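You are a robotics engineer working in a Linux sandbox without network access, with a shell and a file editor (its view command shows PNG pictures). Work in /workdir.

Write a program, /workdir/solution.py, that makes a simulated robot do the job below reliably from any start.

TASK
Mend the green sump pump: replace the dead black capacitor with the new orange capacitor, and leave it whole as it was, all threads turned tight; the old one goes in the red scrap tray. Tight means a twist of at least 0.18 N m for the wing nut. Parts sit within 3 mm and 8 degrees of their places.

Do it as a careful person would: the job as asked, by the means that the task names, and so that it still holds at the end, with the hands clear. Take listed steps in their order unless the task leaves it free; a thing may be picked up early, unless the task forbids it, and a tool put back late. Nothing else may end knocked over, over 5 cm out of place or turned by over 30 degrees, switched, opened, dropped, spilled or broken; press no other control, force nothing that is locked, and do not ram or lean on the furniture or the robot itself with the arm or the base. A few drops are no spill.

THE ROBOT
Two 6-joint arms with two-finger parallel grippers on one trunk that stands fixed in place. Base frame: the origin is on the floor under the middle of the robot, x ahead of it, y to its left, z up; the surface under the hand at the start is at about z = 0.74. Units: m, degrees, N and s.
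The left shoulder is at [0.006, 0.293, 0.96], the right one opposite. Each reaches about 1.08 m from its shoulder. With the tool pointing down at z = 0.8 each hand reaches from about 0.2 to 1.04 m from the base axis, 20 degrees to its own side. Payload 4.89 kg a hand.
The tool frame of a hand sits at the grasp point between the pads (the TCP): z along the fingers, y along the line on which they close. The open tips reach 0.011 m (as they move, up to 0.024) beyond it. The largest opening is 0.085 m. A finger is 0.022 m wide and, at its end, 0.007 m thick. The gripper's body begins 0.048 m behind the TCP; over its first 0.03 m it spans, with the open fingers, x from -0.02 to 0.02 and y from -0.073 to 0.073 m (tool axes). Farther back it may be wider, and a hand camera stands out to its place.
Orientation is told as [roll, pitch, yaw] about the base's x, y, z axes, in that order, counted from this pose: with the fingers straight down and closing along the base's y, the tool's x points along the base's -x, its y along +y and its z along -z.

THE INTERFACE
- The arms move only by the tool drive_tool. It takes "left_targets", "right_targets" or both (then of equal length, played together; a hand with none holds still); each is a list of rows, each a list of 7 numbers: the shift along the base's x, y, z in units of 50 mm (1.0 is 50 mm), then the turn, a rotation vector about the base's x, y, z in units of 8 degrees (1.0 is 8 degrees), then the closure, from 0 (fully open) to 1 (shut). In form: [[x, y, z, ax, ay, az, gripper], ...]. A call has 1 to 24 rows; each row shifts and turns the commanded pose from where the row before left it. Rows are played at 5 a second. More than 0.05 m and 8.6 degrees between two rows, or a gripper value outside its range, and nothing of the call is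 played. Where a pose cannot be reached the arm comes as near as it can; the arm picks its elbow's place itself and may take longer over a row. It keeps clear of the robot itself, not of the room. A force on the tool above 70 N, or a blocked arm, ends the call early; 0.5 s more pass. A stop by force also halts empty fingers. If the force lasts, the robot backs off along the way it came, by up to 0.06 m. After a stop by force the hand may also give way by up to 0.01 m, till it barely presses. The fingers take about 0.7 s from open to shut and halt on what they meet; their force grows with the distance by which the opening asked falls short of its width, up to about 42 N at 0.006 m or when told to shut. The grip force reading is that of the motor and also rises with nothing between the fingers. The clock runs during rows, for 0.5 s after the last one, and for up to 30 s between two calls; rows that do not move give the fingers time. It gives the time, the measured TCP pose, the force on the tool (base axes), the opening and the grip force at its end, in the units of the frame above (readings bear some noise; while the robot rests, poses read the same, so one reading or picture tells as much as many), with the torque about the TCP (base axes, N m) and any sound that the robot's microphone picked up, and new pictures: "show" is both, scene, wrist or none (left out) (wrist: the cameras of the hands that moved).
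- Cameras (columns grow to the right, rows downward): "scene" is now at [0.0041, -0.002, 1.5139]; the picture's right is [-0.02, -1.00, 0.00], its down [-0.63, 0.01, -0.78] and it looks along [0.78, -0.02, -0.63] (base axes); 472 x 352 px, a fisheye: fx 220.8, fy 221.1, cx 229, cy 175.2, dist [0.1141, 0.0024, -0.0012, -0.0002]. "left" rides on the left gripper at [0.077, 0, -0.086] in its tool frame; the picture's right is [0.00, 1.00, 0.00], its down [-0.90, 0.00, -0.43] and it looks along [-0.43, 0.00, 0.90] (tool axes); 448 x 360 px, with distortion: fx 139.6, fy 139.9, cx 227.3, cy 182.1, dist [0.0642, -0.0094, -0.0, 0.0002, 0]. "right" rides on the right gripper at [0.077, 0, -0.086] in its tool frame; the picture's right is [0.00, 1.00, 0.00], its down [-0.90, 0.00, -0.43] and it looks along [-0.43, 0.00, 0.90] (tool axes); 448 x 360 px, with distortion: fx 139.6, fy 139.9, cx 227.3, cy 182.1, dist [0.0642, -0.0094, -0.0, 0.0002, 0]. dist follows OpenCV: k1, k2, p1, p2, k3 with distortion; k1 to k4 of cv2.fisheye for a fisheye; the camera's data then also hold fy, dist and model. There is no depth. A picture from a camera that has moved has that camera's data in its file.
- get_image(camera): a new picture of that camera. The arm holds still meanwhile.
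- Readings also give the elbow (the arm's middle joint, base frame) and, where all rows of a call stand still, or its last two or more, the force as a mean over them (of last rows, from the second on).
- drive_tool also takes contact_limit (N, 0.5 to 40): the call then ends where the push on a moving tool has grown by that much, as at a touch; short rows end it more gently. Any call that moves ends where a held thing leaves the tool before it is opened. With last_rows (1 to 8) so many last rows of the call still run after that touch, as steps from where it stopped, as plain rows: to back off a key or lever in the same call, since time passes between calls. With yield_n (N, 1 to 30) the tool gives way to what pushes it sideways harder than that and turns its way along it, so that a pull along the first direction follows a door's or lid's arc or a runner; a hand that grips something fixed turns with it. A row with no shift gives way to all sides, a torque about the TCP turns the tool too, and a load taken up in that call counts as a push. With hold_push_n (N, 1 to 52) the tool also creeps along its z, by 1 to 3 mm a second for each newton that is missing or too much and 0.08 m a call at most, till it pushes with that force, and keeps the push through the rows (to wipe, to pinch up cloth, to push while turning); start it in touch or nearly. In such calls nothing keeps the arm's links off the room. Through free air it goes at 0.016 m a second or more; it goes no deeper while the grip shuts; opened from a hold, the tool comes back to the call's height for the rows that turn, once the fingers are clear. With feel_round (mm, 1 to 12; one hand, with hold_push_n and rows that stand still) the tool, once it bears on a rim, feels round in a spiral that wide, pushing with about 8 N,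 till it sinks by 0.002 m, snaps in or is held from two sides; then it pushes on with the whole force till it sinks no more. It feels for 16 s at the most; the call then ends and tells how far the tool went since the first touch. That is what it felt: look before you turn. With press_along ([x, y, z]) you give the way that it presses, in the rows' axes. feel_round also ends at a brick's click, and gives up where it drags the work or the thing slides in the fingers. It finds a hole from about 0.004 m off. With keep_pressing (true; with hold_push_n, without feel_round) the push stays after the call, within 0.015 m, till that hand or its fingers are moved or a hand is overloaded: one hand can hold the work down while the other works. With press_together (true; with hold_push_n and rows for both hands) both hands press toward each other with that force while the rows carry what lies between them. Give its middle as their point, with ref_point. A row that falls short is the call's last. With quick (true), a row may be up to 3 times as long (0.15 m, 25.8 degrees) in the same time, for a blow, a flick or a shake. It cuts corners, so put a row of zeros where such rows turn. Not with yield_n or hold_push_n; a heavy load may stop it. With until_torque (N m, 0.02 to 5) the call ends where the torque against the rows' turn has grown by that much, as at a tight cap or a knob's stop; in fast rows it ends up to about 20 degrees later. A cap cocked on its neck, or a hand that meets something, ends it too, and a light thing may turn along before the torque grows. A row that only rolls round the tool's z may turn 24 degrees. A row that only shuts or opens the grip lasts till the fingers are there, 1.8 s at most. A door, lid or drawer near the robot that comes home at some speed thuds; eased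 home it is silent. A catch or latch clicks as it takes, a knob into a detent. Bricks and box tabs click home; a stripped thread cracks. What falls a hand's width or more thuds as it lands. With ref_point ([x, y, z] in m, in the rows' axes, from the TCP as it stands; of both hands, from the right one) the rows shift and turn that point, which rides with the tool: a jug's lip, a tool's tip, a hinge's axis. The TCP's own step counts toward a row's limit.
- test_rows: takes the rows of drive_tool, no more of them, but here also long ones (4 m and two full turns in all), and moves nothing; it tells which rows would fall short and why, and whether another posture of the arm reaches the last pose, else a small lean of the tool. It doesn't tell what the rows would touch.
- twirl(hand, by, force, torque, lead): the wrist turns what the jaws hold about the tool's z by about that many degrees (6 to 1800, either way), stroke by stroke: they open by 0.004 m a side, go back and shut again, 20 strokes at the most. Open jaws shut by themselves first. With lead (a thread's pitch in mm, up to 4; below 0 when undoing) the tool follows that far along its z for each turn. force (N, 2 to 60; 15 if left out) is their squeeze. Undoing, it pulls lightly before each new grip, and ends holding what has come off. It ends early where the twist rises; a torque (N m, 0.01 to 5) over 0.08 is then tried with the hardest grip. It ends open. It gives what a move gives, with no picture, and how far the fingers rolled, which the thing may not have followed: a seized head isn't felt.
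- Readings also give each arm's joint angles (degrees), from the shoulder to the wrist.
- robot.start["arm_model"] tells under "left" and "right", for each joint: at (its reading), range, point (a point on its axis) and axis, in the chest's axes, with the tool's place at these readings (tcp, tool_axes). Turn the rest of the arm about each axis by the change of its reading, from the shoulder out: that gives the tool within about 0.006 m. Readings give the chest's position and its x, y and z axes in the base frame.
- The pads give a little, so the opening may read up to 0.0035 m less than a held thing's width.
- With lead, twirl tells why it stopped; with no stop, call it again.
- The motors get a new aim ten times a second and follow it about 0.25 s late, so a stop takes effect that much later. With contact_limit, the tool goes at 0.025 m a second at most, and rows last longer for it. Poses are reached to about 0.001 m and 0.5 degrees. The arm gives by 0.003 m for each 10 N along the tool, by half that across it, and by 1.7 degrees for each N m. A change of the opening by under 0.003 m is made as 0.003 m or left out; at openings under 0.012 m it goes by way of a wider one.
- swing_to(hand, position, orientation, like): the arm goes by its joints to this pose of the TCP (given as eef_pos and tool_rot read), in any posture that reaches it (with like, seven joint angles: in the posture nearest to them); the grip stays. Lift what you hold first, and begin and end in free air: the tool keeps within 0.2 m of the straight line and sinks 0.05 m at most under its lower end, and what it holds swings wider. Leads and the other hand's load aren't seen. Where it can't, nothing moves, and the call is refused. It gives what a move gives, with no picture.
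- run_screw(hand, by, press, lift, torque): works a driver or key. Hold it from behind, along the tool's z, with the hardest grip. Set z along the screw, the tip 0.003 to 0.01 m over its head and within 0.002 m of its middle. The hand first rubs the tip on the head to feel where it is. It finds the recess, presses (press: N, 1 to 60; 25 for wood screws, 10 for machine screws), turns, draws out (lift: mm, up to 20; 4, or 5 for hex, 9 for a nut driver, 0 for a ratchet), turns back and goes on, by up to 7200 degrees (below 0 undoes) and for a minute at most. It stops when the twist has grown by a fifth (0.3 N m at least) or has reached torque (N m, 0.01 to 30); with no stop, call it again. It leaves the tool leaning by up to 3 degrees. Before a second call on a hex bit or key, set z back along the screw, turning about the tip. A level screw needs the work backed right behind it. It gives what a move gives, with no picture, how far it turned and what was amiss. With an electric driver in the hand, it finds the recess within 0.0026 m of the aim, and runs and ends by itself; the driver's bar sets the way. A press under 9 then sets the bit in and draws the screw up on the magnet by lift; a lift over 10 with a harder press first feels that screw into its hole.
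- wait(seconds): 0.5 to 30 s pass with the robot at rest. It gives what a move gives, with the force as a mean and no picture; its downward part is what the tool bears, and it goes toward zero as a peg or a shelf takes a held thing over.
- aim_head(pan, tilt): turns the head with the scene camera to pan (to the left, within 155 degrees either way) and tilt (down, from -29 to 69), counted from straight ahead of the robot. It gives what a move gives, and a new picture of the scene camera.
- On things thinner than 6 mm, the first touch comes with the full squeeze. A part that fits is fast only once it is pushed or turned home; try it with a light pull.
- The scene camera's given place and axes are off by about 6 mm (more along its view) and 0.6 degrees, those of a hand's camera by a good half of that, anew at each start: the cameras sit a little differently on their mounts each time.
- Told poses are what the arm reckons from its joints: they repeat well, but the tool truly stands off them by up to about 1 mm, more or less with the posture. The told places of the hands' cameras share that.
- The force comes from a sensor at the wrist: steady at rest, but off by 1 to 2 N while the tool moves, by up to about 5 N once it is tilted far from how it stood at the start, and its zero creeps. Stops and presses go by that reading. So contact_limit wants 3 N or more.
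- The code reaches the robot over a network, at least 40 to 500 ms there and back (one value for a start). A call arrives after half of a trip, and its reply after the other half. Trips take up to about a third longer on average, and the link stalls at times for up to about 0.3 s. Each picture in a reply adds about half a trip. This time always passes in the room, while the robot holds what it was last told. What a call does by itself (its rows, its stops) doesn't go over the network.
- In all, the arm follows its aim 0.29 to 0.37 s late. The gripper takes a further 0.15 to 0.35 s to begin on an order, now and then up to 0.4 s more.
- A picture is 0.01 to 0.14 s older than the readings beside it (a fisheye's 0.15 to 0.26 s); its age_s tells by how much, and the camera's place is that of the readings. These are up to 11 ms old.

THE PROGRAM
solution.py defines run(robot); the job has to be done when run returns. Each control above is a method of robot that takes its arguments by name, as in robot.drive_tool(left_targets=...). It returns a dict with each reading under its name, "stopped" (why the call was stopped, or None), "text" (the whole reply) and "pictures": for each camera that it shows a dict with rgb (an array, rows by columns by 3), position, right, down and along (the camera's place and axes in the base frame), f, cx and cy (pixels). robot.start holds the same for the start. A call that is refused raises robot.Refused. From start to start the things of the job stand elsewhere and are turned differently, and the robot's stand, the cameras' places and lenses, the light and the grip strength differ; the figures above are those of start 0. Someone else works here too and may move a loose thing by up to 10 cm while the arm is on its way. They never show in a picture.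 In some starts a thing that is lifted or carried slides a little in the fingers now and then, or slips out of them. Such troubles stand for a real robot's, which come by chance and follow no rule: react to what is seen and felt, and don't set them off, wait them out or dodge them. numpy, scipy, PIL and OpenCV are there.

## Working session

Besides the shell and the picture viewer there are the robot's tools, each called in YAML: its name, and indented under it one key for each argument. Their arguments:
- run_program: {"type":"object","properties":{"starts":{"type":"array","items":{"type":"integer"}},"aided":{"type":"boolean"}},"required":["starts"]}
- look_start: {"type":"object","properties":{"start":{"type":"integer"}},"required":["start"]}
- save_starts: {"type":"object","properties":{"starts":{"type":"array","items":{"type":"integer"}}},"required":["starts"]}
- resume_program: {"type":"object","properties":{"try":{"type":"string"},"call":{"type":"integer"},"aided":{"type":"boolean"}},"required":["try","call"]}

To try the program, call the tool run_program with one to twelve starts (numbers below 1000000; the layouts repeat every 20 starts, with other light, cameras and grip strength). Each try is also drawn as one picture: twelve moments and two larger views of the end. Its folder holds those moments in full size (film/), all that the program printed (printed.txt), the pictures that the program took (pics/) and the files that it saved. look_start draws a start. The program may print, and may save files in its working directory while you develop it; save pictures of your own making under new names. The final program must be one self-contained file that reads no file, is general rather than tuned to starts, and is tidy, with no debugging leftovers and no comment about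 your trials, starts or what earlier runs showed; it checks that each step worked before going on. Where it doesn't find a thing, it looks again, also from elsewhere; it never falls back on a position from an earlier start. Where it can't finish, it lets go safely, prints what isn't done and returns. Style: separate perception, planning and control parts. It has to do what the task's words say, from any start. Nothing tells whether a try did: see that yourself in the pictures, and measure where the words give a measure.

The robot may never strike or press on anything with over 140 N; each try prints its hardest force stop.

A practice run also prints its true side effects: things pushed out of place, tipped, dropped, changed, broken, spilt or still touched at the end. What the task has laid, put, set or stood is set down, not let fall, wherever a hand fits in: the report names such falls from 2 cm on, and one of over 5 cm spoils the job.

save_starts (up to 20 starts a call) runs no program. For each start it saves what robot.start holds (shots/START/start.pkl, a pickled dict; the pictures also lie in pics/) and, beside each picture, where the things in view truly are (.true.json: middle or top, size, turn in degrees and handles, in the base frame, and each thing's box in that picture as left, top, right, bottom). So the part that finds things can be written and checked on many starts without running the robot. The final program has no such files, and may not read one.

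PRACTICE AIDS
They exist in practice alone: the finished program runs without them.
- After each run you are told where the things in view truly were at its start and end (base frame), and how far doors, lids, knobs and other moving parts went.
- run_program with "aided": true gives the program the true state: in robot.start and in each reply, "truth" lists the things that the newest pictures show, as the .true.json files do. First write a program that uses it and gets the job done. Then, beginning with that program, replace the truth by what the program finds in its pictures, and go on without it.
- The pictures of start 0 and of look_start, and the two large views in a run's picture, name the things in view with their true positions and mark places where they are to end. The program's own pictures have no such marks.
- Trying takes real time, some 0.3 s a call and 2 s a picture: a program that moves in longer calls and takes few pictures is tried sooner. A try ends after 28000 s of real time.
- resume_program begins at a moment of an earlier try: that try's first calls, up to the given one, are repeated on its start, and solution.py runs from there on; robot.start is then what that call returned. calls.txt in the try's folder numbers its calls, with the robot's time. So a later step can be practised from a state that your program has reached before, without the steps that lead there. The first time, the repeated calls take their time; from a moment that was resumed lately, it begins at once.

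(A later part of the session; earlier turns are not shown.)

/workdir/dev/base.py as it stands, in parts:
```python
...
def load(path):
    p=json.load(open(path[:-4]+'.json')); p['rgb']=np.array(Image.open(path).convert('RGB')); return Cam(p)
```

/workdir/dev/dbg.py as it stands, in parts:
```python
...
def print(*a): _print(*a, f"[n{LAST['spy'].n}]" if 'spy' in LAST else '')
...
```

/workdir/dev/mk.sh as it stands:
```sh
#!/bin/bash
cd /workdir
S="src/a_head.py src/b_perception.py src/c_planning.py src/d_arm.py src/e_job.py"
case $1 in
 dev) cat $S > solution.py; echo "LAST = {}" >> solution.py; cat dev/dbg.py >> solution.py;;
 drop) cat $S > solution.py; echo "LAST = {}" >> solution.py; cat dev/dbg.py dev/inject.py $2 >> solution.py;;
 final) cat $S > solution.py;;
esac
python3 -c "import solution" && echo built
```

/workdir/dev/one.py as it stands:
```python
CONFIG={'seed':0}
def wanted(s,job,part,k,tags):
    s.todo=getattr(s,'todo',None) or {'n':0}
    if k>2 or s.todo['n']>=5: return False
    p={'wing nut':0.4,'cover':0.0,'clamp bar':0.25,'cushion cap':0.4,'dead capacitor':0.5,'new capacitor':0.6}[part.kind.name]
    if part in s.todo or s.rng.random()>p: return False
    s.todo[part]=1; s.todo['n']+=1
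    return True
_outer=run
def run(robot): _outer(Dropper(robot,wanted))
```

```bash
cd /workdir; cat src/e_job.py
```

```text
# ======================================================================================
# Control: the steps of the job
# ======================================================================================

ATTEMPTS = 7              # at one step
FORK_GAP = 0.008          # jaws this far apart drive the wings and leave the nut free to climb
FORK_TIPS = 0.0135
FORK_SLACK = 12.0
FORK_OPEN = 0.040
NUDGES = [(0.0, 0.0)] + [tuple(radius * unit(angle)[:2]) for radius, angles in
                         ((0.0009, (0, 180, 90, 270)), (0.0013, (45, 225, 135, 315)), (0.0021, range(0, 360, 45)))
                         for angle in angles]


@dataclass
class Load:
    """A part in the fingers: the grasp that took it, and its foot and axes in the tool's frame."""
    part: Part
    grasp: Grasp
    snug: bool
    offset: np.ndarray
    axes: np.ndarray


class Job:
    def __init__(self, robot):
        self.robot = robot
        self.arms = {side: Arm(robot, side) for side in ARM_AXIS}
        self.bench = self.main = self.load = None
        self.arm = self.arms['left']
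        self.nuts = [Part(NUT, fitted=True) for _ in range(3)]
        self.cover, self.bar, self.cap, self.old = (Part(kind, fitted=True) for kind in (COVER, BAR, CAP, OLD))
        self.new, self.tray = Part(NEW), Part(TRAY)
        self.parts = [*self.nuts, self.cover, self.bar, self.cap, self.old, self.new]
        self.misses = []

    def steps(self):
        """The job in the order of the pump's leaflet, as (name, method, part)."""
        nuts = list(enumerate(self.nuts, 1))
        return [('find the pump, the new capacitor and the tray', self.survey, None),
                *((f'take off wing nut {number}', self.remove, nut) for number, nut in nuts),
                *((f'take off the {part.kind.name}', self.remove, part) for part in (self.cover, self.bar, self.cap)),
                ('put the dead capacitor in the tray', self.scrap, self.old),
                *((f'fit the {part.kind.name}', self.refit, part) for part in (self.new, self.cap, self.bar, self.cover)),
                *((f'fit and tighten wing nut {number}', self.refit, nut) for number, nut in nuts),
                ('check that the dead capacitor is in the tray', self.check_tray, self.old)]

    # ---------------------------------------------------------------- moving about

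    def use(self, side):
        """Goes on with that arm, once the other one is out of its way."""
        if side != self.arm.side:
            self.rest()
            self.arm = self.arms[side]
        return self.arm

    def rest(self):
        self.travel(REST[self.arm.side], 0.0)

    def travel(self, tcp, yaw, lean=(0.0, 0.0), opening=None):
        """Moves to a pose by way of a height that clears everything between."""
        arm, load = self.arm, self.load
        hang, span = max(0.03, load.offset[2] if load else 0.0), 0.11
        if max(np.linalg.norm(lean), np.linalg.norm(arm.lean)) > 30:
            hang, span = hang + 0.06, 0.26
        step, roll_step = (0.03, 14.0) if load else (0.045, 23.5)
        yaw = arm.legal_yaw(yaw, tcp, lean)
        top = self.bench.cruise_height(arm.aim, tcp, hang, span, load and load.part) if self.bench else tcp[2]
        start_axes, goal_axes = tool_axes(arm.yaw, arm.lean), tool_axes(yaw, lean)
        for point in column(arm.side, arm.aim, start_axes, top)[1:]:
            arm.to(point, step)
        descent = column(arm.side, tcp, goal_axes, top)[::-1]
        middles = [heading(arm.side, point - WRIST * axes[:, 2]) for point, axes in ((arm.aim, start_axes), (tcp, goal_axes))]
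        arm.roll(float(np.clip(yaw, max(middles) - ROLL_RANGE, min(middles) + ROLL_RANGE)), roll_step)
        if opening is not None:
            arm.jaws(opening)
        arm.pause().to(descent[0], step, lean=lean).roll(yaw, roll_step).pause()
        for point in descent[1:]:
            arm.to(point, step)
        self.expect_free(arm.pause().play())
        if np.linalg.norm(arm.pos - tcp) > 0.002:
            self.expect_free(arm.to(tcp, 0.02, yaw, lean).pause().play())
            if np.linalg.norm(arm.pos - tcp) > 0.004:
                raise Mishap('the arm fell short of its goal')

    def rise(self, height):
        arm = self.arm
        self.expect_free(arm.to(within_reach(arm.side, arm.aim + UP * height, arm.axes), 0.012).pause().play())

    def holding(self):
        return self.load is not None and self.arm.holds(self.load.part.kind, self.load.snug)

    def expect_free(self, stop):
        if self.load and (stop == 'empty' or not self.holding()):
            raise Mishap(f'the {self.load.part.kind.name} left the fingers')
        if stop and stop != 'empty':
            raise Mishap('the hand met something on its way')

    def lower(self, tcp, limit, beyond=0.0, careful=()):
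        """Goes down to tcp, and so far beyond it, slowly at the heights careful. Tells whether it touched."""
        arm = self.arm
        bottom = tcp[2] - beyond
        arm.to(at_height(tcp, arm.aim[2]))
        while arm.aim[2] > bottom + 1e-6:
            near = any(-0.004 < arm.aim[2] - tcp[2] - height < 0.008 for height in careful)
            arm.to(at_height(tcp, max(bottom, arm.aim[2] - (0.0012 if near else 0.004))))
        stop = arm.pause().play(contact_limit=limit)
        self.expect_free(None if stop == 'touch' else stop)
        return stop == 'touch'

    # ---------------------------------------------------------------- looking

    def survey(self, _):
        """Finds the pump and measures its wing nuts, then finds the new capacitor and the tray."""
        for side in ARM_AXIS:
            self.use(side)
        self.rest()
        views = self.find_closed_pump()
        bench = self.bench
        self.main = nearest_side(*(nut.home for nut in self.nuts))
        self.use(self.main)
        for nut in self.nuts:
            looks = self.look_closely(nut, bench.pump_grasp(self.main, nut))
            self.measure(nut, looks)
            views += [view for view, _ in looks]
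        studs = [nut.pos for nut in self.nuts]
        self.place_pump(*stud_circle(studs))
        for nut, stud in zip(self.nuts, studs):
            nut.pos, nut.home = stud, at_height(stud, TABLE + NUT.seat)
        bench.views = views
        for part in (self.new, self.tray):
            _, best, _ = best_pair([seen for view in views for seen in self.spot(view, part, *bench.landings(part)[0])])
            if best:
                part.adopt(best)
            else:
                self.search(part)

    def find_closed_pump(self):
        """Looks for the pump with the head, and then from above. Gives the views that were taken."""
        views = []
        for pan, tilt in ((0, 48), (30, 48), (-30, 48), (0, 30), (0, 65)):
            views.append(View(self.robot.aim_head(pan=pan, tilt=tilt)['pictures']['scene']))
            rough = find_pump(views[-1])
            if rough is None:
                continue
            self.bench = Bench(rough, self.parts, self.tray)
            arm = self.use(nearest_side(rough + (STUD_CIRCLE, 0.0, 0.0)))
            for aside, yaw in ((0.0, 0.0), (0.05, 40.0), (-0.05, -40.0)):
                self.travel(within_reach(arm.side, rough + (0.0, aside, 0.31), tool_axes(0.0)), yaw, opening=FULL_OPENING)
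                views.append(arm.look())
                pose = pump_pose(views[-1], rough)
                if pose:
                    self.place_pump(*pose)
                    return views
            self.rest()
        raise Failure('the pump was not found')

    def place_pump(self, centre, yaw):
        bench = self.bench
        bench.centre, bench.yaw = centre, yaw
        for part in self.parts:
            part.home = bench.stud(self.nuts.index(part), NUT.seat) if part.kind is NUT else centre + UP * part.kind.seat
            if part.fitted and part.kind is NUT:
                part.pos = at_height(part.home, TABLE + NUT_TIGHT + PITCH * min(part.turns, STUD_TURNS))
            elif part.fitted:
                part.pos, part.yaw = part.home, yaw + 90

    def spot(self, view, part, near, radius):
        """Sightings of the part about near. Those count for less that are where it was sought in vain."""
        found = sightings(view, part.kind, near, part.yaw, radius, may_lie=not part.fitted)
        found = [seen for seen in found if part.fitted or self.bench.admits(view, seen, part)]
        for seen, (missed, place) in product(found, self.misses):
            if missed is part and np.linalg.norm(seen.middle - place) < 0.025:
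                seen.agreement -= 0.15
        return found

    def sight(self, part, near, radius):
        """Takes a picture, and the part's pose from it. Tells whether it shows the part about near."""
        seen = first(self.spot(self.arm.look(), part, near, radius))
        if seen:
            part.adopt(seen)
        return seen is not None

    def look_closely(self, part, grasp):
        """Views of a part from just above it, with the tool's axes: from two sides where there is room."""
        arm = self.arm
        upright = grasp if abs(grasp.pitch) < 25 else Grasp(grasp.side, grasp.yaw)
        end = arm.legal_yaw(upright.yaw, upright.over(part), upright.lean)
        start = arm.legal_yaw(end + 180, upright.over(part), upright.lean)
        if not self.bench.room_to_roll(part, upright, start, end):
            self.travel(grasp.over(part), grasp.yaw, grasp.lean, grasp.opening(part))
            return [(arm.look(), arm.axes)]
        self.travel(upright.over(part), start, upright.lean, part.kind.opening)
        one = (arm.look(), arm.axes)
        self.expect_free(arm.roll(end).pause(2).play())
        return [one, (arm.look(), arm.axes)]

    def measure(self, part, looks):
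        """Takes a part's pose from close views; with two, the camera's offset cancels.

        Tells whether the part lies about as it was thought to.
        """
        arm, before = self.arm, replace(part)
        near, radius = (part.base, 0.02) if part.aloft else (self.bench.floor(part.middle), 0.15)
        found = [self.spot(view, part, near, radius) for view, _ in looks]
        if not any(found):
            raise Mishap(f'the {part.kind.name} is not where it was')
        best = max((seen[0] for seen in found if seen), key=lambda seen: seen.agreement)
        _, *pair = best_pair([seen for some in found for seen in some if flat_distance(seen.middle, best.middle) < 0.025])
        if pair[0]:
            one, other = sorted(pair, key=lambda seen: seen in found[1])
            best, offset = merged(one, looks[0][1], other, looks[1][1])
            if np.linalg.norm(arm.camera_shift - offset) < 0.009 and (part.fitted or not part.aloft and not best.tilt):
                arm.camera_shifts.append(arm.camera_shift - offset)
        part.adopt(best)
        turned = abs(wrap(part.yaw - before.yaw, part.period)) if part.period else 0.0
        return flat_distance(part.middle, before.middle) < 0.015 and part.tilt == before.tilt and turned < 25

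    def search(self, part):
        """Looks the bench over from above, from one place after another, till two pictures agree on the part."""
        seen = []
        for number, (tcp, yaw) in enumerate(self.bench.lookouts(self.arm.side)):
            self.travel(tcp, yaw, opening=None if self.load else FULL_OPENING)
            view = self.arm.look()
            for near, radius in self.bench.landings(part):
                seen += self.spot(view, part, near, radius)
            merit, best, other = best_pair(seen)
            if merit > 0.95 - 0.045 * number:
                part.adopt(triangulated(best, other) if best.aloft else best)
                return
        raise Failure(f'the {part.kind.name} was not found')

    def load_sag(self):
        arm, load = self.arm, self.load
        return sag(arm.look(), load.part.kind, arm.pos + arm.axes @ load.offset, arm.axes @ load.axes, -UP)

    # ---------------------------------------------------------------- handling parts

    def grip(self, part, grasp):
        """Lowers the open jaws around a part and shuts them on it. On the pump, they feel for what it lies on."""
        arm, kind, tcp, opening = self.arm, part.kind, grasp.on(part), grasp.opening(part)
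        yaw = arm.legal_yaw(grasp.yaw, tcp, grasp.lean)
        if abs(yaw - arm.yaw) > 20 or np.linalg.norm(grasp.lean - arm.lean) > 10 or flat_distance(tcp, arm.pos) > 0.03:
            self.travel(grasp.over(part), yaw, grasp.lean, opening)
        self.expect_free(arm.jaws(opening).to(at_height(tcp, arm.aim[2]), yaw=yaw, lean=grasp.lean).play())
        unsure = 0.008 if part.aloft and not part.fitted else 0.0
        if self.lower(tcp, 5.0, beyond=unsure):
            if arm.pos[2] > tcp[2] + unsure - 0.001:
                raise Mishap(f'the fingers met something above the {kind.name}')
            arm.to(arm.aim + UP * (fingertip_reach(kind.width) - fingertip_reach(opening) + 0.002))
        snug = grasp.snug(part) and not unsure
        arm.jaws(kind.squeeze).pause(2).play(loaded=True)
        if not arm.holds(kind, snug):
            raise Mishap(f'the fingers did not close on the {kind.name}')
        held = replace(part, yaw=grasp.yaw + 180 * round(wrap(part.yaw - grasp.yaw) / 180) if snug else part.yaw)
        offset = arm.axes.T @ (held.middle - arm.pos) * (1, 0, 1) - grasp.axes.T @ (held.middle - held.pos)
        self.load = Load(part, grasp, snug, offset, grasp.axes.T @ held.axes)

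    def lift(self):
        """Draws the held part straight up, clear of where it sat."""
        arm, part = self.arm, self.load.part
        start = arm.aim
        arm.to(start + UP * min(0.012, part.kind.entry + 0.006), 0.003)
        arm.to(start + UP * (part.kind.draw if part.aloft else 0.03), 0.012)
        stop = arm.play() if self.load.snug else arm.play(contact_limit=12.0)
        part.fitted = False
        if stop == 'touch':
            self.load = None
            raise Mishap(f'the {part.kind.name} is caught on something')
        self.expect_free(stop)

    def take(self, part, plan):
        """Measures a part and grips it, on the route that plan() gives. Gives that route, or None."""
        route = plan()
        for _ in range(5):
            if route is None:
                return None
            self.use(route.take.side)
            settled = part.fitted or self.measure(part, self.look_closely(part, route.take))
            route = route if part.fitted else plan()
            if settled and route and route.take.side == self.arm.side:
                self.grip(part, route.take)
                return route
        raise Mishap(f'the {part.kind.name} did not keep still')

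    def carry(self, route, height):
        """Brings the held part that high over its goal. Gives the TCP at which it would rest there."""
        load, grasp = self.load, route.put
        axes = grasp.axes @ load.axes
        foot = route.goal + UP * foot_height(load.part.kind, axes) - axes[:, 2] * (0.5, 0.5, 0.0) * load.part.kind.height
< truncated lines 291-293 >
...  return tcp

    def release(self):
        """Opens the jaws and draws them up off the part."""
        arm, load, self.load = self.arm, self.load, None
        kind = load.part.kind
        arm.jaws(max(kind.opening, arm.width + 0.015)).pause().play()
        self.rise(kind.height - kind.tips + 0.02)

    def set_down(self, route):
        """Sets the held part down at the route's goal, and looks how it has come to rest."""
        part = self.load.part
        if route is None:
            raise Failure(f'no place was found for the {part.kind.name}')
        tcp = self.carry(route, 0.03)
        if not self.lower(tcp, 6.0 if part.kind is COVER else 3.5, beyond=0.02, careful=[0.0]):
            raise Mishap(f'the {part.kind.name} found nothing to stand on')
        part.adopt(Pose(part.kind, route.goal, bearing(self.arm.axes @ self.load.axes[:, 1]) - 90))
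        self.release()
        if abs(route.put.pitch) > 25:
            self.travel(within_reach(route.put.side, route.goal + UP * 0.11, tool_axes(0.0)), route.put.yaw)
        if not self.sight(part, route.goal, 0.06):
            raise Mishap(f'the {part.kind.name} is not where it was set down')

    def put_aside(self):
        """Sets the held part down on a free spot."""
        part, grasp = self.load.part, self.load.grasp
        self.set_down(self.bench.plan_set_down(part, grasp, self.bench.parking_places(part, {grasp.side, self.main})))

    def park(self, part, next_side):
        """Brings a part to a free spot at which that arm can take it up."""
        sides = [self.main] if part.fitted else sorted(ARM_AXIS, key=lambda side: side != nearest_side(part.pos))
        route = self.take(part, lambda: self.bench.plan_parking(part, sides, next_side))
        if route is None:
            raise Failure(f'no way was found to move the {part.kind.name}')
        self.lift()
        self.set_down(route)

    def fetch(self, part, plan, side):
        """Grips a part on the route that plan() gives. Where there is none, it first parks the part for that arm."""
        for _ in range(9):
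            route = self.take(part, plan)
            if route:
                return route
            self.park(part, side)
        raise Failure(f'no way was found to bring the {part.kind.name} to its place')

    def feel_in(self, tcp):
        """Lowers the held part into its seat, and feels around for the way in if it bears on a rim."""
        arm, kind = self.arm, self.load.part.kind
        free_force = arm.force
        for nudge in NUDGES:
            goal = tcp + (*nudge, 0.0)
            for _ in range(4):
                touched = self.lower(goal, 6.0 if kind is COVER else 4.0, beyond=0.007, careful=[kind.entry, 0.0])
                if not touched and not kind.squeeze:
                    raise Mishap(f'the {kind.name} found no seat')
                if arm.pos[2] - tcp[2] < kind.play:
                    return
                push = (arm.force - free_force)[:2]
                if np.linalg.norm(push) < 1.0:
                    break
                goal = at_height(arm.pos[:2] + push / np.linalg.norm(push) * 0.0007, tcp[2])
            self.expect_free(arm.to(at_height(arm.aim, tcp[2] + kind.entry + 0.003), 0.004).play())
        raise Mishap(f'the {kind.name} did not go in')

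    def touch_top(self, part, grasp):
        """Lowers the shut fingers on a part in the pump, and notes its height. Tells whether it is there."""
        top = grasp.tcp(0.0, part.home, part.kind.height + grasp.corner)
        self.arm.jaws(0.0).play()
        there = self.lower(top, 4.0, beyond=0.005, careful=[0.002]) and self.arm.pos[2] > top[2] - 0.0025
        if there:
            part.pos = part.home + UP * (self.arm.pos[2] - top[2])
        return there

    def press_home(self, part, grasp):
        """Pushes a part into its seat, and checks that it is there; the clamp bar has to snap."""
        arm, kind = self.arm, part.kind
        free_force = arm.force[2]
        if not self.touch_top(part, grasp):
            raise Mishap(f'the {kind.name} is not in the pump')
        start, snapped = arm.pos[2], False
        for _ in range(16 if part.pos[2] - part.home[2] < kind.entry - 0.001 else 0):
            arm.to(arm.aim - UP * 0.002, 0.001).pause().play(loaded=True)
            snapped = arm.heard('snap')
            if snapped or arm.force[2] - free_force > kind.press:
                break
        sunk = start - arm.pos[2]
        part.pos = part.pos - UP * sunk
        self.rise(arm.pos[2] - arm.aim[2] + 0.02)
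        if part.pos[2] - part.home[2] > 0.002 or (kind is BAR and not snapped and sunk < 0.0009):
            raise Mishap(f'the {kind.name} did not go home')
        part.pos = part.home

    # ---------------------------------------------------------------- wing nuts

    @staticmethod
    def fork(nut, grasp, turns_out):
        """TCP that brings the jaws to the height of the wings of a nut that is so many turns out."""
        foot = at_height(nut.home, TABLE + NUT_TIGHT + PITCH * np.clip(turns_out, 0.0, STUD_TURNS - 1))
        return grasp.tcp(NUT.width, foot, FORK_TIPS)

    def stroke(self, yaw, step=23.5, torque=None):
        """Rolls to this yaw with the wings between the jaws. Tells whether a rising twist ended it."""
        options = {'until_torque': torque} if torque else {}
        for _ in range(4):
            stop = self.arm.jaws(FORK_GAP).roll(yaw, step).pause().play(loaded=True, contact_limit=12.0, **options)
            if stop in ('twist', None):
                return stop == 'twist'
            if stop != 'empty':
                raise Mishap('the hand met something at a wing nut')
        return False

    def wind_back(self, tcp, yaw, lean, opening=FORK_OPEN):
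        """Opens the jaws and rolls them round the standing nut."""
        self.expect_free(self.arm.jaws(opening).roll(yaw).to(tcp, lean=lean).play())

    def unscrew(self, nut):
        """Turns a wing nut off its thread, and lifts it off the stud."""
        arm, grasp = self.use(self.main), self.bench.pump_grasp(self.main, nut)
        low, high = heading(arm.side, nut.home) + np.array([-ROLL_RANGE, ROLL_RANGE])
        self.travel(grasp.over(nut), low + (nut.yaw + 90 - low) % 180, grasp.lean, FORK_OPEN)
        if not self.spot(arm.look(), nut, nut.pos, 0.006):
            raise Mishap('a wing nut is not where it was')
        if self.lower(self.fork(nut, grasp, nut.turns), 5.0):
            raise Mishap('the fingers met something above a wing nut')
        wings = arm.yaw
        if nut.turns == 0:
            self.stroke(arm.yaw + 35, 7.0)
        for extra in range(8):
            to_go = max(0.0, (STUD_TURNS - 0.3 + extra / 2 - nut.turns) * 360)
            to_go += (grasp.yaw + 90 - wings - to_go + 1) % 180 - 1
            while to_go > 1:
                if wings > high - FORK_SLACK - 1:
                    wings -= 360
                    self.wind_back(self.fork(nut, grasp, nut.turns + 0.5), low, grasp.lean)
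                end = max(low, min(high, wings + to_go + FORK_SLACK))
                if self.stroke(end, torque=0.25):
                    raise Mishap('a wing nut jams')
                turned, wings = end - FORK_SLACK - wings, end - FORK_SLACK
                to_go -= turned
                nut.turns += turned / 360
            self.wind_back(arm.aim, arm.legal_yaw(grasp.yaw, nut.home), grasp.lean, NUT.opening)
            nut.pos, nut.yaw = nut.home, grasp.yaw
            self.grip(nut, grasp)
            stop = arm.to(arm.aim + UP * 0.009, 0.002).play(contact_limit=7.0)
            if stop != 'touch':
                self.expect_free(stop)
                self.lift()
                return
            self.load = None
            wings = low + (wings - low) % 180
            arm.jaws(NUT.opening).to(self.fork(nut, grasp, nut.turns), 0.01).roll(wings).play()
        raise Failure('a wing nut does not come off')

    def tighten(self, nut, grasp):
        """Runs a nut that sits on its stud down the thread, and turns it till the twist is high enough."""
        arm = self.arm
        low, high = heading(arm.side, nut.home) + np.array([-ROLL_RANGE, ROLL_RANGE])
        self.load, nut.turns = None, STUD_TURNS
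        arm.jaws(NUT.opening).pause().play()
        arm.to(self.fork(nut, grasp, STUD_TURNS), 0.01).roll(high - (high - arm.yaw - 90) % 180).pause().play()
        zero, creep = arm.twist, 0.0
        while arm.twist - zero < TIGHT_TORQUE:
            if nut.turns < -4:
                nut.turns = STUD_TURNS
                raise Mishap('a wing nut turns without drawing tight')
            if arm.yaw < low + 1:
                back = 180.0 if creep > 0 else 2 * ROLL_RANGE
                self.wind_back(self.fork(nut, grasp, nut.turns - 0.5), arm.yaw + back, grasp.lean)
                nut.turns -= (-back % 180) / 360
            before = arm.yaw
            if creep > 0 or arm.twist - zero > 0.1:
                self.stroke(max(low, before - 5), 2.5)
                creep -= 5
            elif self.stroke(low, 23.5 if nut.turns > 2 else 14.0, 0.12):
                creep = 60.0
            nut.turns -= (before - arm.yaw) / 360
        if nut.turns > 1.5:
            raise Mishap('a wing nut drew tight too soon')
        nut.pos, nut.turns = at_height(nut.home, TABLE + NUT_TIGHT), 0.0
        arm.jaws(FORK_OPEN).pause().play()
        self.expect_free(arm.to(grasp.over(nut), 0.012).pause().play())

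    # ---------------------------------------------------------------- the steps

    def remove(self, part):
        if part.fitted and part.kind is NUT:
            self.unscrew(part)
            self.put_aside()
        elif part.aloft:
            self.park(part, self.main)

    def refit(self, part):
        """Puts a part into the pump and makes it fast. One that went in badly is taken out first."""
        self.remove(part)
        bench, kind = self.bench, part.kind

        def plan():
            return None if part.tilt else bench.plan_transfer(self.main, part, part.home, up_to(18 if kind is NUT else 6))

        route = self.fetch(part, plan, self.main)
        before = self.load_sag()
        self.lift()
        tcp = self.carry(route, kind.entry + 0.016)
        slide = self.load_sag() - before
        self.feel_in(tcp + UP * slide if slide > 0.003 and kind is not BAR else tcp)
        part.fitted, part.pos = True, part.home
        if kind is NUT:
            self.tighten(part, route.put)
        else:
            part.yaw = bench.yaw + 90
            self.release()
            self.press_home(part, route.put)

    def find_tray(self):
        if not self.sight(self.tray, self.tray.pos, 0.15):
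            self.search(self.tray)

    def scrap(self, old):
        """Sets the dead capacitor down in the middle of the tray."""
        bench = self.bench
        if bench.in_tray(old.middle):
            return

        def plan():
            sides = [self.main] if old.fitted else sorted(ARM_AXIS, key=lambda side: side != self.arm.side)
            goal = bench.floor(self.tray.pos)
            return first(bench.plan_transfer(side, old, goal, up_to(6 if old.fitted else 24)) for side in sides)

        route = self.fetch(old, plan, nearest_side(self.tray.pos))
        self.lift()
        self.carry(route, 0.09)
        self.find_tray()
        route = bench.plan_set_down(old, route.put, [bench.floor(self.tray.pos)])
        if route is None:
            raise Mishap('the tray is out of reach')
        self.set_down(route)
        if not bench.in_tray(old.middle):
            raise Mishap('the dead capacitor is not in the tray')

    def check_tray(self, old):
        self.scrap(old)
        arm = self.use(nearest_side(self.tray.pos))
        self.travel(within_reach(arm.side, self.tray.pos + UP * 0.13, tool_axes(0.0)), 0.0, opening=FULL_OPENING)
        self.find_tray()
        if not self.sight(old, self.bench.floor(self.tray.pos), 0.07) or not self.bench.in_tray(old.middle):
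            raise Mishap('the dead capacitor is not seen in the tray')

    # ---------------------------------------------------------------- when something goes wrong

    def persist(self, step, part):
        for attempt in range(ATTEMPTS):
            try:
                if attempt:
                    self.recover(part)
                return step(part)
            except Mishap as mishap:
                print(f'Trouble: {mishap}.')
        raise Failure('the trouble keeps coming back')

    def free_hand(self):
        """Sets down what the hand still holds, or draws the open jaws away. Tells whether it held something."""
        arm = self.arm
        if self.holding():
            self.lift()
            self.put_aside()
            return True
        self.load = None
        arm.jaws(max(arm.width + 0.008, FORK_OPEN)).pause().play()
        self.rise(0.04)
        return False

    def recover(self, part):
        """Frees the hand, and finds out where the part now is."""
        slipped = self.load is not None
        if self.free_hand() or part is None:
            return
        if not slipped and not part.fitted:
            self.misses.append((part, part.middle))
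        if not ((slipped or part.fitted) and self.sits_in_pump(part)):
            part.fitted = False
            self.search(part)

    def sits_in_pump(self, part):
        """Tells whether a part is in its seat or at the mouth of it. Small ones are looked for, the others felt for."""
        arm, kind = self.use(self.main), part.kind
        grasp = self.bench.pump_grasp(self.main, part)
        part.adopt(Pose(kind, part.home + UP * kind.entry, self.bench.yaw + 90))
        part.fitted = True
        self.travel(grasp.over(part), grasp.yaw, grasp.lean, kind.opening)
        if kind not in (NUT, BAR):
            there = self.touch_top(part, grasp)
            self.rise(0.02)
            return there
        part.pos = part.home - UP * PITCH * (STUD_TURNS - np.clip(part.turns, 0, STUD_TURNS) if kind is NUT else 0.0)
        seen = first(self.spot(arm.look(), part, part.pos, 0.008))
        if seen and kind is NUT:
            part.yaw = seen.yaw
        return seen is not None and abs(wrap(seen.yaw - part.yaw, 180)) < 8

    def withdraw(self):
        """Leaves the hand empty and out of the way, as far as that can be done."""
        for action in [self.free_hand] * 2 * bool(self.load) + [self.free_hand, self.rest]:
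            try:
                action()
            except (Mishap, Failure, self.robot.Refused) as trouble:
                print(f'Trouble: {trouble}.')


def run(robot):
    job = Job(robot)
    steps = job.steps()
    for done, (_, step, part) in enumerate(steps):
        try:
            job.persist(step, part)
        except (Failure, robot.Refused) as trouble:
            print(f'Stopped: {trouble}. Not done: ' + '; '.join(name for name, _, _ in steps[done:]) + '.')
            break
    else:
        print('The pump is mended.')
    job.withdraw()
```

```bash
cd /workdir; sed -n 286,296p src/e_job.py; cat dev/show.py; dev/mk.sh dev
```

```text
    def carry(self, route, height):
        """Brings the held part that high over its goal. Gives the TCP at which it would rest there."""
        load, grasp = self.load, route.put
        axes = grasp.axes @ load.axes
        foot = route.goal + UP * foot_height(load.part.kind, axes) - axes[:, 2] * (0.5, 0.5, 0.0) * load.part.kind.height
        tcp = foot - grasp.axes @ load.offset
        self.travel(tcp + UP * height, grasp.yaw, grasp.lean)
        return tcp

    def release(self):
        """Opens the jaws and draws them up off the part."""
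import sys,pickle,numpy as np,glob
def rd(run): return pickle.load(open(f'/workdir/runs/{run}/log.pkl','rb'))
def line(e,names=()):
    h='left' if 'left_targets' in e['kw'] or e['kw'].get('camera')=='left' else 'right'
    s=f"{e['n']:3d} {'/'.join(t for t in e['tags'] if t not in ('play','<lambda>'))[-34:]:34s}"
    if h+'_eef_pos' in e:
        f=lambda k,d=1,m=1:' '.join(f'{x*m:.{d}f}' for x in e[h+'_'+k])
        s+=f" {h[0]} t{e['t']:.0f} p[{f('eef_pos',1,1000)}] r[{f('tool_rot')}] F[{f('ft_force')}] T[{f('torque',2)}] w{e[h+'_width']*1000:.1f} g{e[h+'_finger_force']:.0f}"
        st=e['stopped'] or ''
        if st: s+=' STOP '+st.replace('stopped in row','r').replace('the force on the tool changed by as much as was asked','touch').split(';')[0][:50]
        s+=''.join(' '+l for l in e['text'].split('\n') if 'heard' in l or 'reach' in l)[:120]
    for t in e.get('truth',[]):
        if any(n in t['name'] for n in names): s+=f" | {t['name'][-9:]} {t.get('centre',t.get('top'))} {t['yaw']} {t.get('tilt')}"
    return s
if __name__=='__main__':
    L=rd(sys.argv[1]); a,b=int(sys.argv[2]),int(sys.argv[3])
    for e in L:
        if a<=e['n']<=b: print(line(e,sys.argv[4:]))
built
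```

run_program:
  starts: [112,113,114,115,116,117,48,60]
  aided: true

```text
start 112: the program ran to its end; ended at 1016 s after 358 calls; force stops 0; side effects: none; picture: runs/025_start112/film.png
truly, at the start (base frame, m): new orange capacitor middle [0.864, -0.07, 0.767], turned 19.0 degrees; sump pump cover middle [0.707, -0.08, 0.918], turned -90.0 degrees; wing nut middle [0.763, -0.08, 0.93], turned -90.0 degrees; wing nut middle [0.661, -0.021, 0.93], turned -90.0 degrees; wing nut middle [0.661, -0.139, 0.93], turned -90.0 degrees; red scrap tray top [0.61, 0.089, 0.744], turned -89.0 degrees; casing tube middle [0.705, 0.33, 0.809], turned -90.0 degrees; red scrap tray middle [0.61, 0.089, 0.755], turned -89.0 degrees; green sump pump middle [0.703, -0.092, 0.836], turned -90.0 degrees
truly, at the end (base frame, m): sump pump cover middle [0.706, -0.08, 0.918], turned -90.0 degrees; dead black capacitor middle [0.61, 0.088, 0.771], turned -105.0 degrees; red scrap tray top [0.61, 0.089, 0.744], turned -89.0 degrees
The pump is mended. [n355]
calls 358 t 1015.5 cpu 13.6 [n358]

start 113: the program ran to its end; ended at 1031 s after 379 calls; force stops 0; side effects: none; picture: runs/025_start113/film.png
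truly, at the start (base frame, m): new orange capacitor middle [0.828, -0.053, 0.767], turned 32.0 degrees; sump pump cover middle [0.707, -0.13, 0.918], turned -90.0 degrees; wing nut middle [0.763, -0.13, 0.93], turned -90.0 degrees; wing nut middle [0.661, -0.071, 0.93], turned -90.0 degrees; wing nut middle [0.661, -0.189, 0.93], turned -90.0 degrees; red scrap tray top [0.593, 0.101, 0.744], turned -110.0 degrees; green sump pump middle [0.703, -0.142, 0.836], turned -90.0 degrees
truly, at the end (base frame, m): sump pump cover middle [0.708, -0.129, 0.918], turned -90.0 degrees; dead black capacitor middle [0.593, 0.101, 0.771], turned -90.0 degrees; red scrap tray top [0.593, 0.101, 0.744], turned -110.0 degrees
The pump is mended. [n376]
calls 379 t 1030.8 cpu 13.8 [n379]

start 114: the program ran to its end; ended at 1074 s after 371 calls; force stops 0; side effects: none; picture: runs/025_start114/film.png
truly, at the start (base frame, m): new orange capacitor middle [0.651, -0.226, 0.767], turned 28.0 degrees; sump pump cover middle [0.757, -0.03, 0.918], turned -90.0 degrees; wing nut middle [0.711, 0.029, 0.93], turned -90.0 degrees; wing nut middle [0.711, -0.089, 0.93], turned -90.0 degrees; red scrap tray top [0.618, 0.179, 0.744], turned -80.0 degrees; green sump pump middle [0.753, -0.042, 0.836], turned -90.0 degrees
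truly, at the end (base frame, m): sump pump cover middle [0.756, -0.03, 0.918], turned -90.0 degrees; dead black capacitor middle [0.617, 0.178, 0.771], turned -105.0 degrees; red scrap tray top [0.618, 0.179, 0.744], turned -80.0 degrees
The pump is mended. [n368]
calls 371 t 1074.3 cpu 14.9 [n371]

start 115: the program ran to its end; ended at 1032 s after 369 calls; force stops 0; side effects: none; picture: runs/025_start115/film.png
truly, at the start (base frame, m): new orange capacitor middle [0.594, -0.104, 0.767], turned -101.0 degrees; sump pump cover middle [0.707, 0.02, 0.918], turned -90.0 degrees; wing nut middle [0.763, 0.02, 0.93], turned -90.0 degrees; wing nut middle [0.661, 0.079, 0.93], turned -90.0 degrees; wing nut middle [0.661, -0.039, 0.93], turned -90.0 degrees; red scrap tray top [0.575, 0.202, 0.744], turned -96.0 degrees; red scrap tray middle [0.575, 0.202, 0.755], turned -96.0 degrees
truly, at the end (base frame, m): sump pump cover middle [0.707, 0.019, 0.918], turned -90.0 degrees; wing nut middle [0.661, 0.079, 0.93], turned 18.0 degrees; dead black capacitor middle [0.575, 0.204, 0.771], turned -75.0 degrees; red scrap tray top [0.575, 0.202, 0.744], turned -96.0 degrees
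The pump is mended. [n366]
calls 369 t 1031.9 cpu 14.0 [n369]

start 116: the program ran to its end; ended at 995 s after 370 calls; force stops 0; side effects: none; picture: runs/025_start116/film.png
truly, at the start (base frame, m): new orange capacitor middle [0.648, -0.127, 0.767], turned 95.0 degrees; sump pump cover middle [0.757, 0.02, 0.918], turned -90.0 degrees; wing nut middle [0.813, 0.02, 0.93], turned -90.0 degrees; wing nut middle [0.711, -0.039, 0.93], turned -90.0 degrees; red scrap tray top [0.652, 0.214, 0.744], turned -83.0 degrees
truly, at the end (base frame, m): sump pump cover middle [0.758, 0.019, 0.918], turned -90.0 degrees; wing nut middle [0.711, 0.079, 0.93], turned 20.0 degrees; dead black capacitor middle [0.652, 0.211, 0.771], turned -105.0 degrees; red scrap tray top [0.652, 0.214, 0.744], turned -83.0 degrees
The pump is mended. [n367]
calls 370 t 994.9 cpu 15.7 [n370]

start 117: the program ran to its end; ended at 1123 s after 363 calls; force stops 0; side effects: none; picture: runs/025_start117/film.png
truly, at the start (base frame, m): new orange capacitor middle [0.799, 0.149, 0.767], turned -161.0 degrees; sump pump cover middle [0.757, 0.02, 0.918], turned -90.0 degrees; wing nut middle [0.813, 0.02, 0.93], turned -90.0 degrees; wing nut middle [0.711, 0.079, 0.93], turned -90.0 degrees; wing nut middle [0.711, -0.039, 0.93], turned -90.0 degrees; red scrap tray top [0.747, 0.266, 0.744], turned -120.0 degrees
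truly, at the end (base frame, m): sump pump cover middle [0.757, 0.019, 0.918], turned -90.0 degrees; dead black capacitor middle [0.747, 0.265, 0.771], turned -135.0 degrees; red scrap tray top [0.747, 0.266, 0.744], turned -120.0 degrees
The pump is mended. [n360]
calls 363 t 1122.4 cpu 15.8 [n363]

start 48: the program ran to its end; ended at 946 s after 362 calls; force stops 0; side effects: none; picture: runs/025_start48/film.png
truly, at the start (base frame, m): new orange capacitor middle [0.618, -0.145, 0.767], turned 6.0 degrees; sump pump cover middle [0.757, -0.03, 0.918], turned -90.0 degrees; wing nut middle [0.813, -0.03, 0.93], turned -90.0 degrees; wing nut middle [0.711, 0.029, 0.93], turned -90.0 degrees; wing nut middle [0.711, -0.089, 0.93], turned -90.0 degrees; red scrap tray top [0.627, 0.201, 0.744], turned -95.0 degrees
truly, at the end (base frame, m): sump pump cover middle [0.757, -0.029, 0.918], turned -90.0 degrees; dead black capacitor middle [0.628, 0.202, 0.771], turned -75.0 degrees; red scrap tray top [0.627, 0.201, 0.744], turned -95.0 degrees
The pump is mended. [n359]
calls 362 t 945.9 cpu 14.3 [n362]

start 60: the program ran to its end; ended at 975 s after 367 calls; force stops 0; side effects: none; picture: runs/025_start60/film.png
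truly, at the start (base frame, m): new orange capacitor middle [0.747, -0.329, 0.767], turned -178.0 degrees; sump pump cover middle [0.857, -0.13, 0.918], turned -90.0 degrees; wing nut middle [0.913, -0.13, 0.93], turned -90.0 degrees; wing nut middle [0.811, -0.071, 0.93], turned -90.0 degrees; red scrap tray top [0.743, 0.103, 0.744], turned -55.0 degrees
truly, at the end (base frame, m): sump pump cover middle [0.857, -0.129, 0.918], turned -90.0 degrees; dead black capacitor middle [0.744, 0.102, 0.771], turned -75.0 degrees; red scrap tray top [0.743, 0.103, 0.744], turned -55.0 degrees
The pump is mended. [n364]
calls 367 t 975.1 cpu 15.0 [n367]
```

View /workdir/runs/025_start60/film.png

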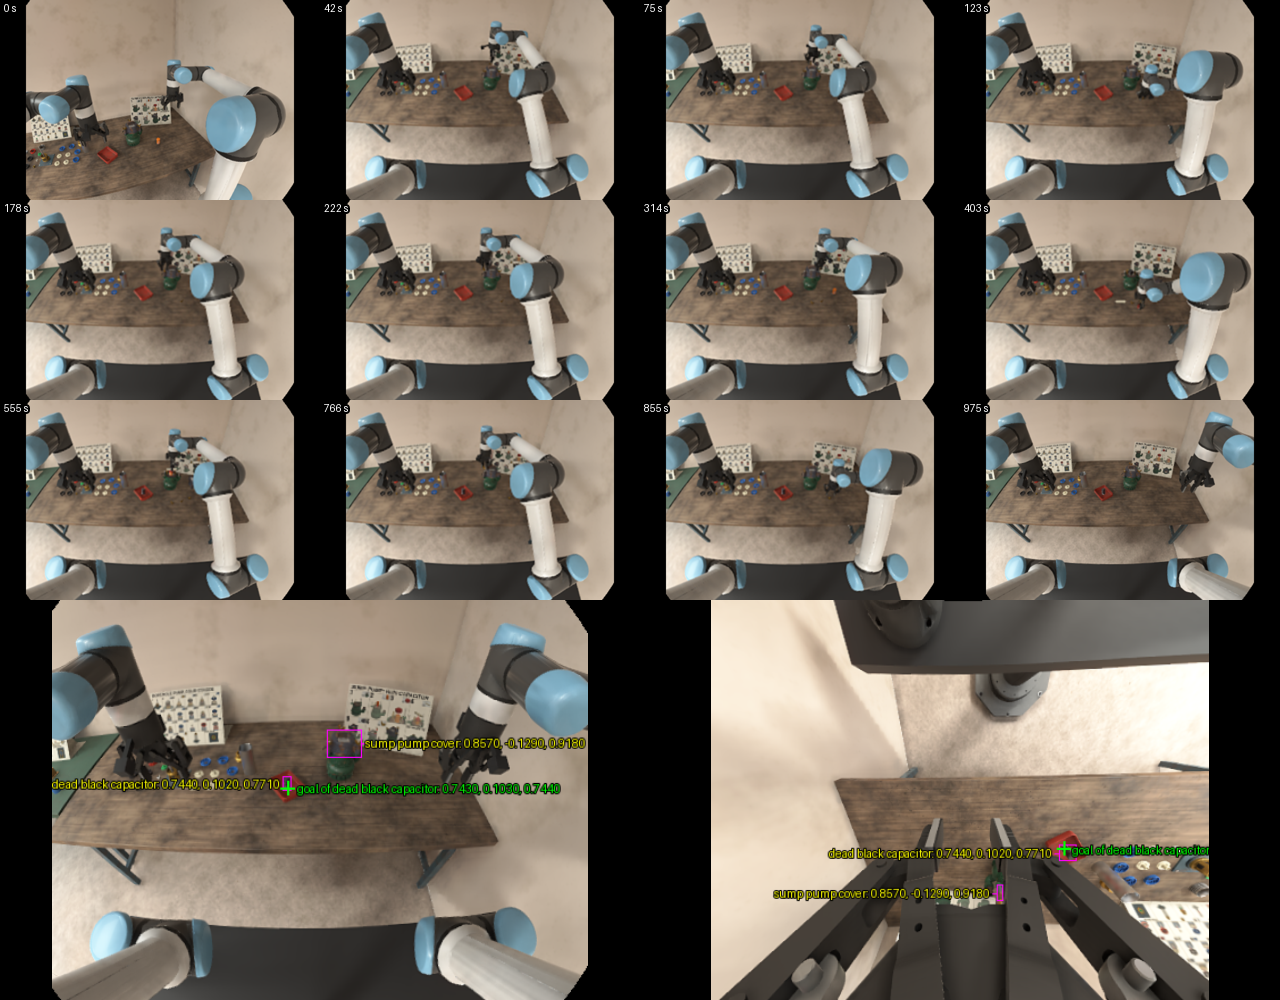

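```bash
cd /workdir; ls runs/025_start60; cat dev/acc.py; cat dev/slides.py; mkdir -p tmp/src_025; cp src/* tmp/src_025/
```

```text
calls.txt
film
film.png
log.pkl
pics
printed.txt
solution.py
import sys; sys.path.insert(0,'/workdir/dev')
from per import *
import glob,os
for d in sorted(glob.glob('/workdir/runs/'+sys.argv[1])):
    L=pickle.load(open(d+'/log.pkl','rb')); out=[]; prev=None; C=None
    for e in L:
        T=things(e.get('truth',[]),COVER)
        if C is None and T: C=T[0][0]
        if not e['part']: prev=e; continue
        kind=KINDS[e['part'][0]]; T=things(e.get('truth',[]),kind)
        if T and e['tags'][-3:]==['grip','lower','play'] and not e['part'][3]:
            t=min(T,key=lambda t:flat_distance(t[0],e['part'][1])); x=(e['part'][1]-t[0])*1000
            out.append(f"{kind.name[:3]}({x[0]:.1f},{x[1]:.1f})")
        if T and 'feel_in' in e['tags'] and 'feel_in' not in prev['tags']:
            h='left' if 'left_targets' in e['kw'] else 'right'
            T=things(prev['truth'],kind) or T; t=min(T,key=lambda t:flat_distance(t[0],e[h+'_eef_pos']))
            homes=[C+0.068*unit(120*k) for k in range(3)] if kind is NUT else [C]
            x=(t[0]-min(homes,key=lambda q:flat_distance(q,t[0])))*1000
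            out.append(f">({x[0]:.0f},{x[1]:.0f})")
        prev=e
    print(d.split('/')[-1],' '.join(out))
import sys,glob,os,pickle,numpy as np
sys.path.insert(0,'/workdir/dev')
from base import rpy2R
NAMES = {'wing nut':'wing nut','cover':'cover','clamp bar':'bar','cushion cap':'cushion','dead capacitor':'black','new capacitor':'orange'}
for d in sorted(glob.glob('/workdir/runs/'+sys.argv[1])):
    if not os.path.exists(d+'/log.pkl'): continue
    L=pickle.load(open(d+'/log.pkl','rb')); ref=None; prev=None
    for e in L:
        if 'load' not in e: ref=None; continue
        h='left' if 'left_targets' in e['kw'] else 'right' if 'right_targets' in e['kw'] else None
        if not h: continue
        p=np.array(e[h+'_eef_pos']); R=rpy2R(e[h+'_tool_rot'])
        c=[t for t in e.get('truth',[]) if NAMES[e['load'][0]] in t['name'] and 'centre' in t]
        if not c: continue
        t=min(c,key=lambda t:np.linalg.norm(np.array(t['centre'])-p)); o=R.T@(np.array(t['centre'])-p)*1000
        if ref is None: ref=(o,t['tilt']); continue
        if np.abs(o-ref[0]).max()>1.9 or abs(t['tilt']-ref[1])>4:
            print(os.path.basename(d),e['n'],f"t{e['t']:.0f}",'/'.join(x for x in e['tags'] if x not in('play','<lambda>','persist')),e['load'][0],np.round(o-ref[0],1),'tilt',ref[1],t['tilt'],'w',e[h+'_width'],'g',e[h+'_finger_force'],'z',round(p[2],3),(e['stopped'] or '')[-30:]); ref=(o,t['tilt'])
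```

```bash
cd /workdir; cat > dev/fin.py <<'E'
"""end state of aided or unaided runs from the log"""
import sys,glob,os,pickle,numpy as np
for d in sorted(glob.glob('/workdir/runs/'+sys.argv[1])):
    if not os.path.exists(d+'/log.pkl'): continue
    L=pickle.load(open(d+'/log.pkl','rb')); last={}; C=None; nuts={}
    tw={}
    for e in L:
        for t in e.get('truth',[]):
            if 'centre' not in t: continue
            if 'cover' in t['name'] and C is None: C=np.array(t['centre'])
            if 'wing nut' in t['name'] and C is not None:
                v=np.array(t['centre'])-C
                if abs(np.hypot(v[0]+0.012,v[1])-0.068)<0.008 and v[2]>0: nuts[round(np.degrees(np.arctan2(v[1],v[0]+0.012))/120)%3]=t['centre'][2]
            else: last[t['name']]=t
        if 'tighten' in e['tags'] and 'stroke' in e['tags']:
            h='left' if 'left_targets' in e['kw'] else 'right'
            k=tuple(np.round(np.array(e[h+'_eef_pos'][:2])/0.04).astype(int)); tw[e['part'] and tuple(np.round(e['part'][1][:2],2))]=e[h+'_torque'][2]
    s=os.path.basename(d)
    if C is not None:
        for k in ('orange','cushion','bar','cover'):
            t=[v for n,v in last.items() if k in n and ('clamp' in n or k!='bar')]
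            if t: v=(np.array(t[0]['centre'])-C)*1000; s+=f" {k}({v[0]:.0f},{v[1]:.0f},{v[2]:.0f};{t[0]['tilt']:.0f})"
        s+=' nuts '+str(sorted(nuts.values()))
    print(s,'twist',[round(x,2) for x in tw.values()],'snap',sum('snap' in e.get('text','') for e in L),'crack',sum('crack' in e.get('text','') for e in L),'thud',sum('thud' in e.get('text','') for e in L))
E
python3 dev/fin.py '025*'; python3 dev/acc.py '025*'; python3 dev/slides.py '025*'; dev/mk.sh drop dev/one.py
```

```text
025_start112 orange(-12,0,-35;0) cushion(-12,1,-10;0) bar(-12,0,1;0) cover(-1,0,0;0) nuts [0.93, 0.93, 0.93] twist [0.49, 0.37, 0.35] snap 1 crack 0 thud 0
025_start113 orange(-11,0,-35;0) cushion(-11,0,-10;0) bar(-12,0,1;0) cover(1,1,0;0) nuts [0.93, 0.93, 0.93] twist [0.4, 0.34, 0.43] snap 1 crack 0 thud 0
025_start114 orange(-12,0,-35;0) cushion(-12,0,-10;0) bar(-12,0,1;0) cover(-1,0,0;0) nuts [0.93, 0.93, 0.93] twist [0.39, 0.43, 0.41] snap 1 crack 0 thud 0
025_start115 orange(-11,-1,-35;0) cushion(-12,0,-10;0) bar(-12,0,1;0) cover(0,-1,0;0) nuts [0.93, 0.93, 0.93] twist [0.29, 0.36, 0.34] snap 1 crack 0 thud 0
025_start116 orange(-11,-1,-35;0) cushion(-11,0,-10;0) bar(-12,0,1;0) cover(1,-1,0;0) nuts [0.93, 0.93, 0.93] twist [0.4, 0.39, 0.4] snap 1 crack 0 thud 0
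025_start117 orange(-12,-1,-35;0) cushion(-12,0,-10;0) bar(-12,0,1;0) cover(0,-1,0;0) nuts [0.93, 0.93, 0.93] twist [0.44, 0.41, 0.42] snap 1 crack 0 thud 0
025_start48 orange(-12,0,-35;0) cushion(-12,1,-10;0) bar(-12,0,1;0) cover(0,1,0;0) nuts [0.93, 0.93, 0.93] twist [0.39, 0.41, 0.35] snap 1 crack 0 thud 0
025_start60 orange(-12,1,-35;0) cushion(-12,1,-10;0) bar(-12,0,1;0) cover(0,1,0;0) nuts [0.93, 0.93, 0.93] twist [0.53, 0.41, 0.39] snap 1 crack 0 thud 0
025_start112 new(-1.0,-0.7) >(-1,0) cus(-0.4,-1.1) >(0,1) cla(-1.0,0.1) >(0,-1) cov(-1.0,-0.3) >(0,0) win(-0.8,-0.2) >(-1,-1) win(-1.0,-0.0) >(0,-1) win(-1.1,0.2) >(0,-0)
025_start113 new(-0.4,0.9) >(0,-1) cus(0.4,0.1) >(0,1) cla(0.1,1.7) >(0,0) cov(0.4,0.2) >(0,1) win(0.2,1.0) >(-1,1) win(-0.8,0.6) >(1,1) win(0.3,0.2) >(1,-0)
025_start114 new(-0.5,0.6) >(0,0) cus(-0.6,0.2) >(0,0) cla(-0.1,0.9) >(-1,-1) cov(-0.6,0.9) >(-1,1) win(-0.4,1.0) >(0,0) win(-0.5,1.0) >(0,0) win(-0.5,0.7) >(0,-0)
025_start115 new(-0.8,0.4) >(0,0) cus(-0.9,0.3) >(-1,0) cla(-0.8,0.0) >(-1,-1) cov(-0.4,0.6) >(1,1) win(-0.7,0.5) >(0,1) win(-1.4,0.4) >(1,-1) win(-0.5,-0.3) >(0,-0)
025_start116 new(0.6,1.2) >(1,-1) cus(1.0,-0.5) >(0,0) cla(0.4,0.5) >(0,-1) cov(-0.8,-0.1) >(0,-1) win(0.7,0.2) >(0,0) win(0.2,0.5) >(0,0) win(0.9,0.3) >(1,-1)
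025_start117 new(-0.4,-0.4) >(1,-1) cus(0.2,-1.2) >(0,0) cla(-0.6,-0.0) >(0,-1) cov(-0.3,-0.0) >(0,0) win(-0.7,-0.1) >(0,0) win(-0.2,-0.5) >(0,-1) win(-0.6,-0.6) >(0,-0)
025_start48 new(0.8,-1.2) >(0,0) cus(0.4,-0.8) >(-1,1) cla(-0.0,-0.4) >(0,-1) cov(0.1,-1.4) >(0,1) win(0.5,-0.5) >(0,-1) win(-0.1,-0.8) >(-1,0) win(0.3,-0.9) >(1,-1)
025_start60 new(0.4,0.5) >(0,0) cus(0.1,0.4) >(0,0) cla(0.6,1.2) >(0,-1) cov(0.5,1.0) >(1,0) win(0.7,0.7) >(1,0) win(0.3,0.9) >(1,0) win(0.2,0.6) >(0,-0)
025_start112 189 t540 refit/feel_in/lower cushion cap [-0.6  0.1 -1.4] tilt 0 5 w 0.0384 g 10.5 z 0.93 , as far along as the tool got
025_start113 230 t617 refit/carry/travel cover [ 1.4 -0.   4.2] tilt 0 0 w 0.0115 g 31.5 z 1.032 
025_start113 289 t782 refit/carry/travel wing nut [1.2 0.5 0.1] tilt 1 7 w 0.0316 g 31.1 z 0.99 
025_start48 188 t502 refit/carry/travel cushion cap [-0.4  0.3  2.8] tilt 0 0 w 0.0369 g 1.6 z 0.951 
025_start60 256 t651 refit/carry/travel wing nut [ 0.1 -0.8  0.2] tilt 2 7 w 0.0315 g 43.7 z 0.974 
built
```

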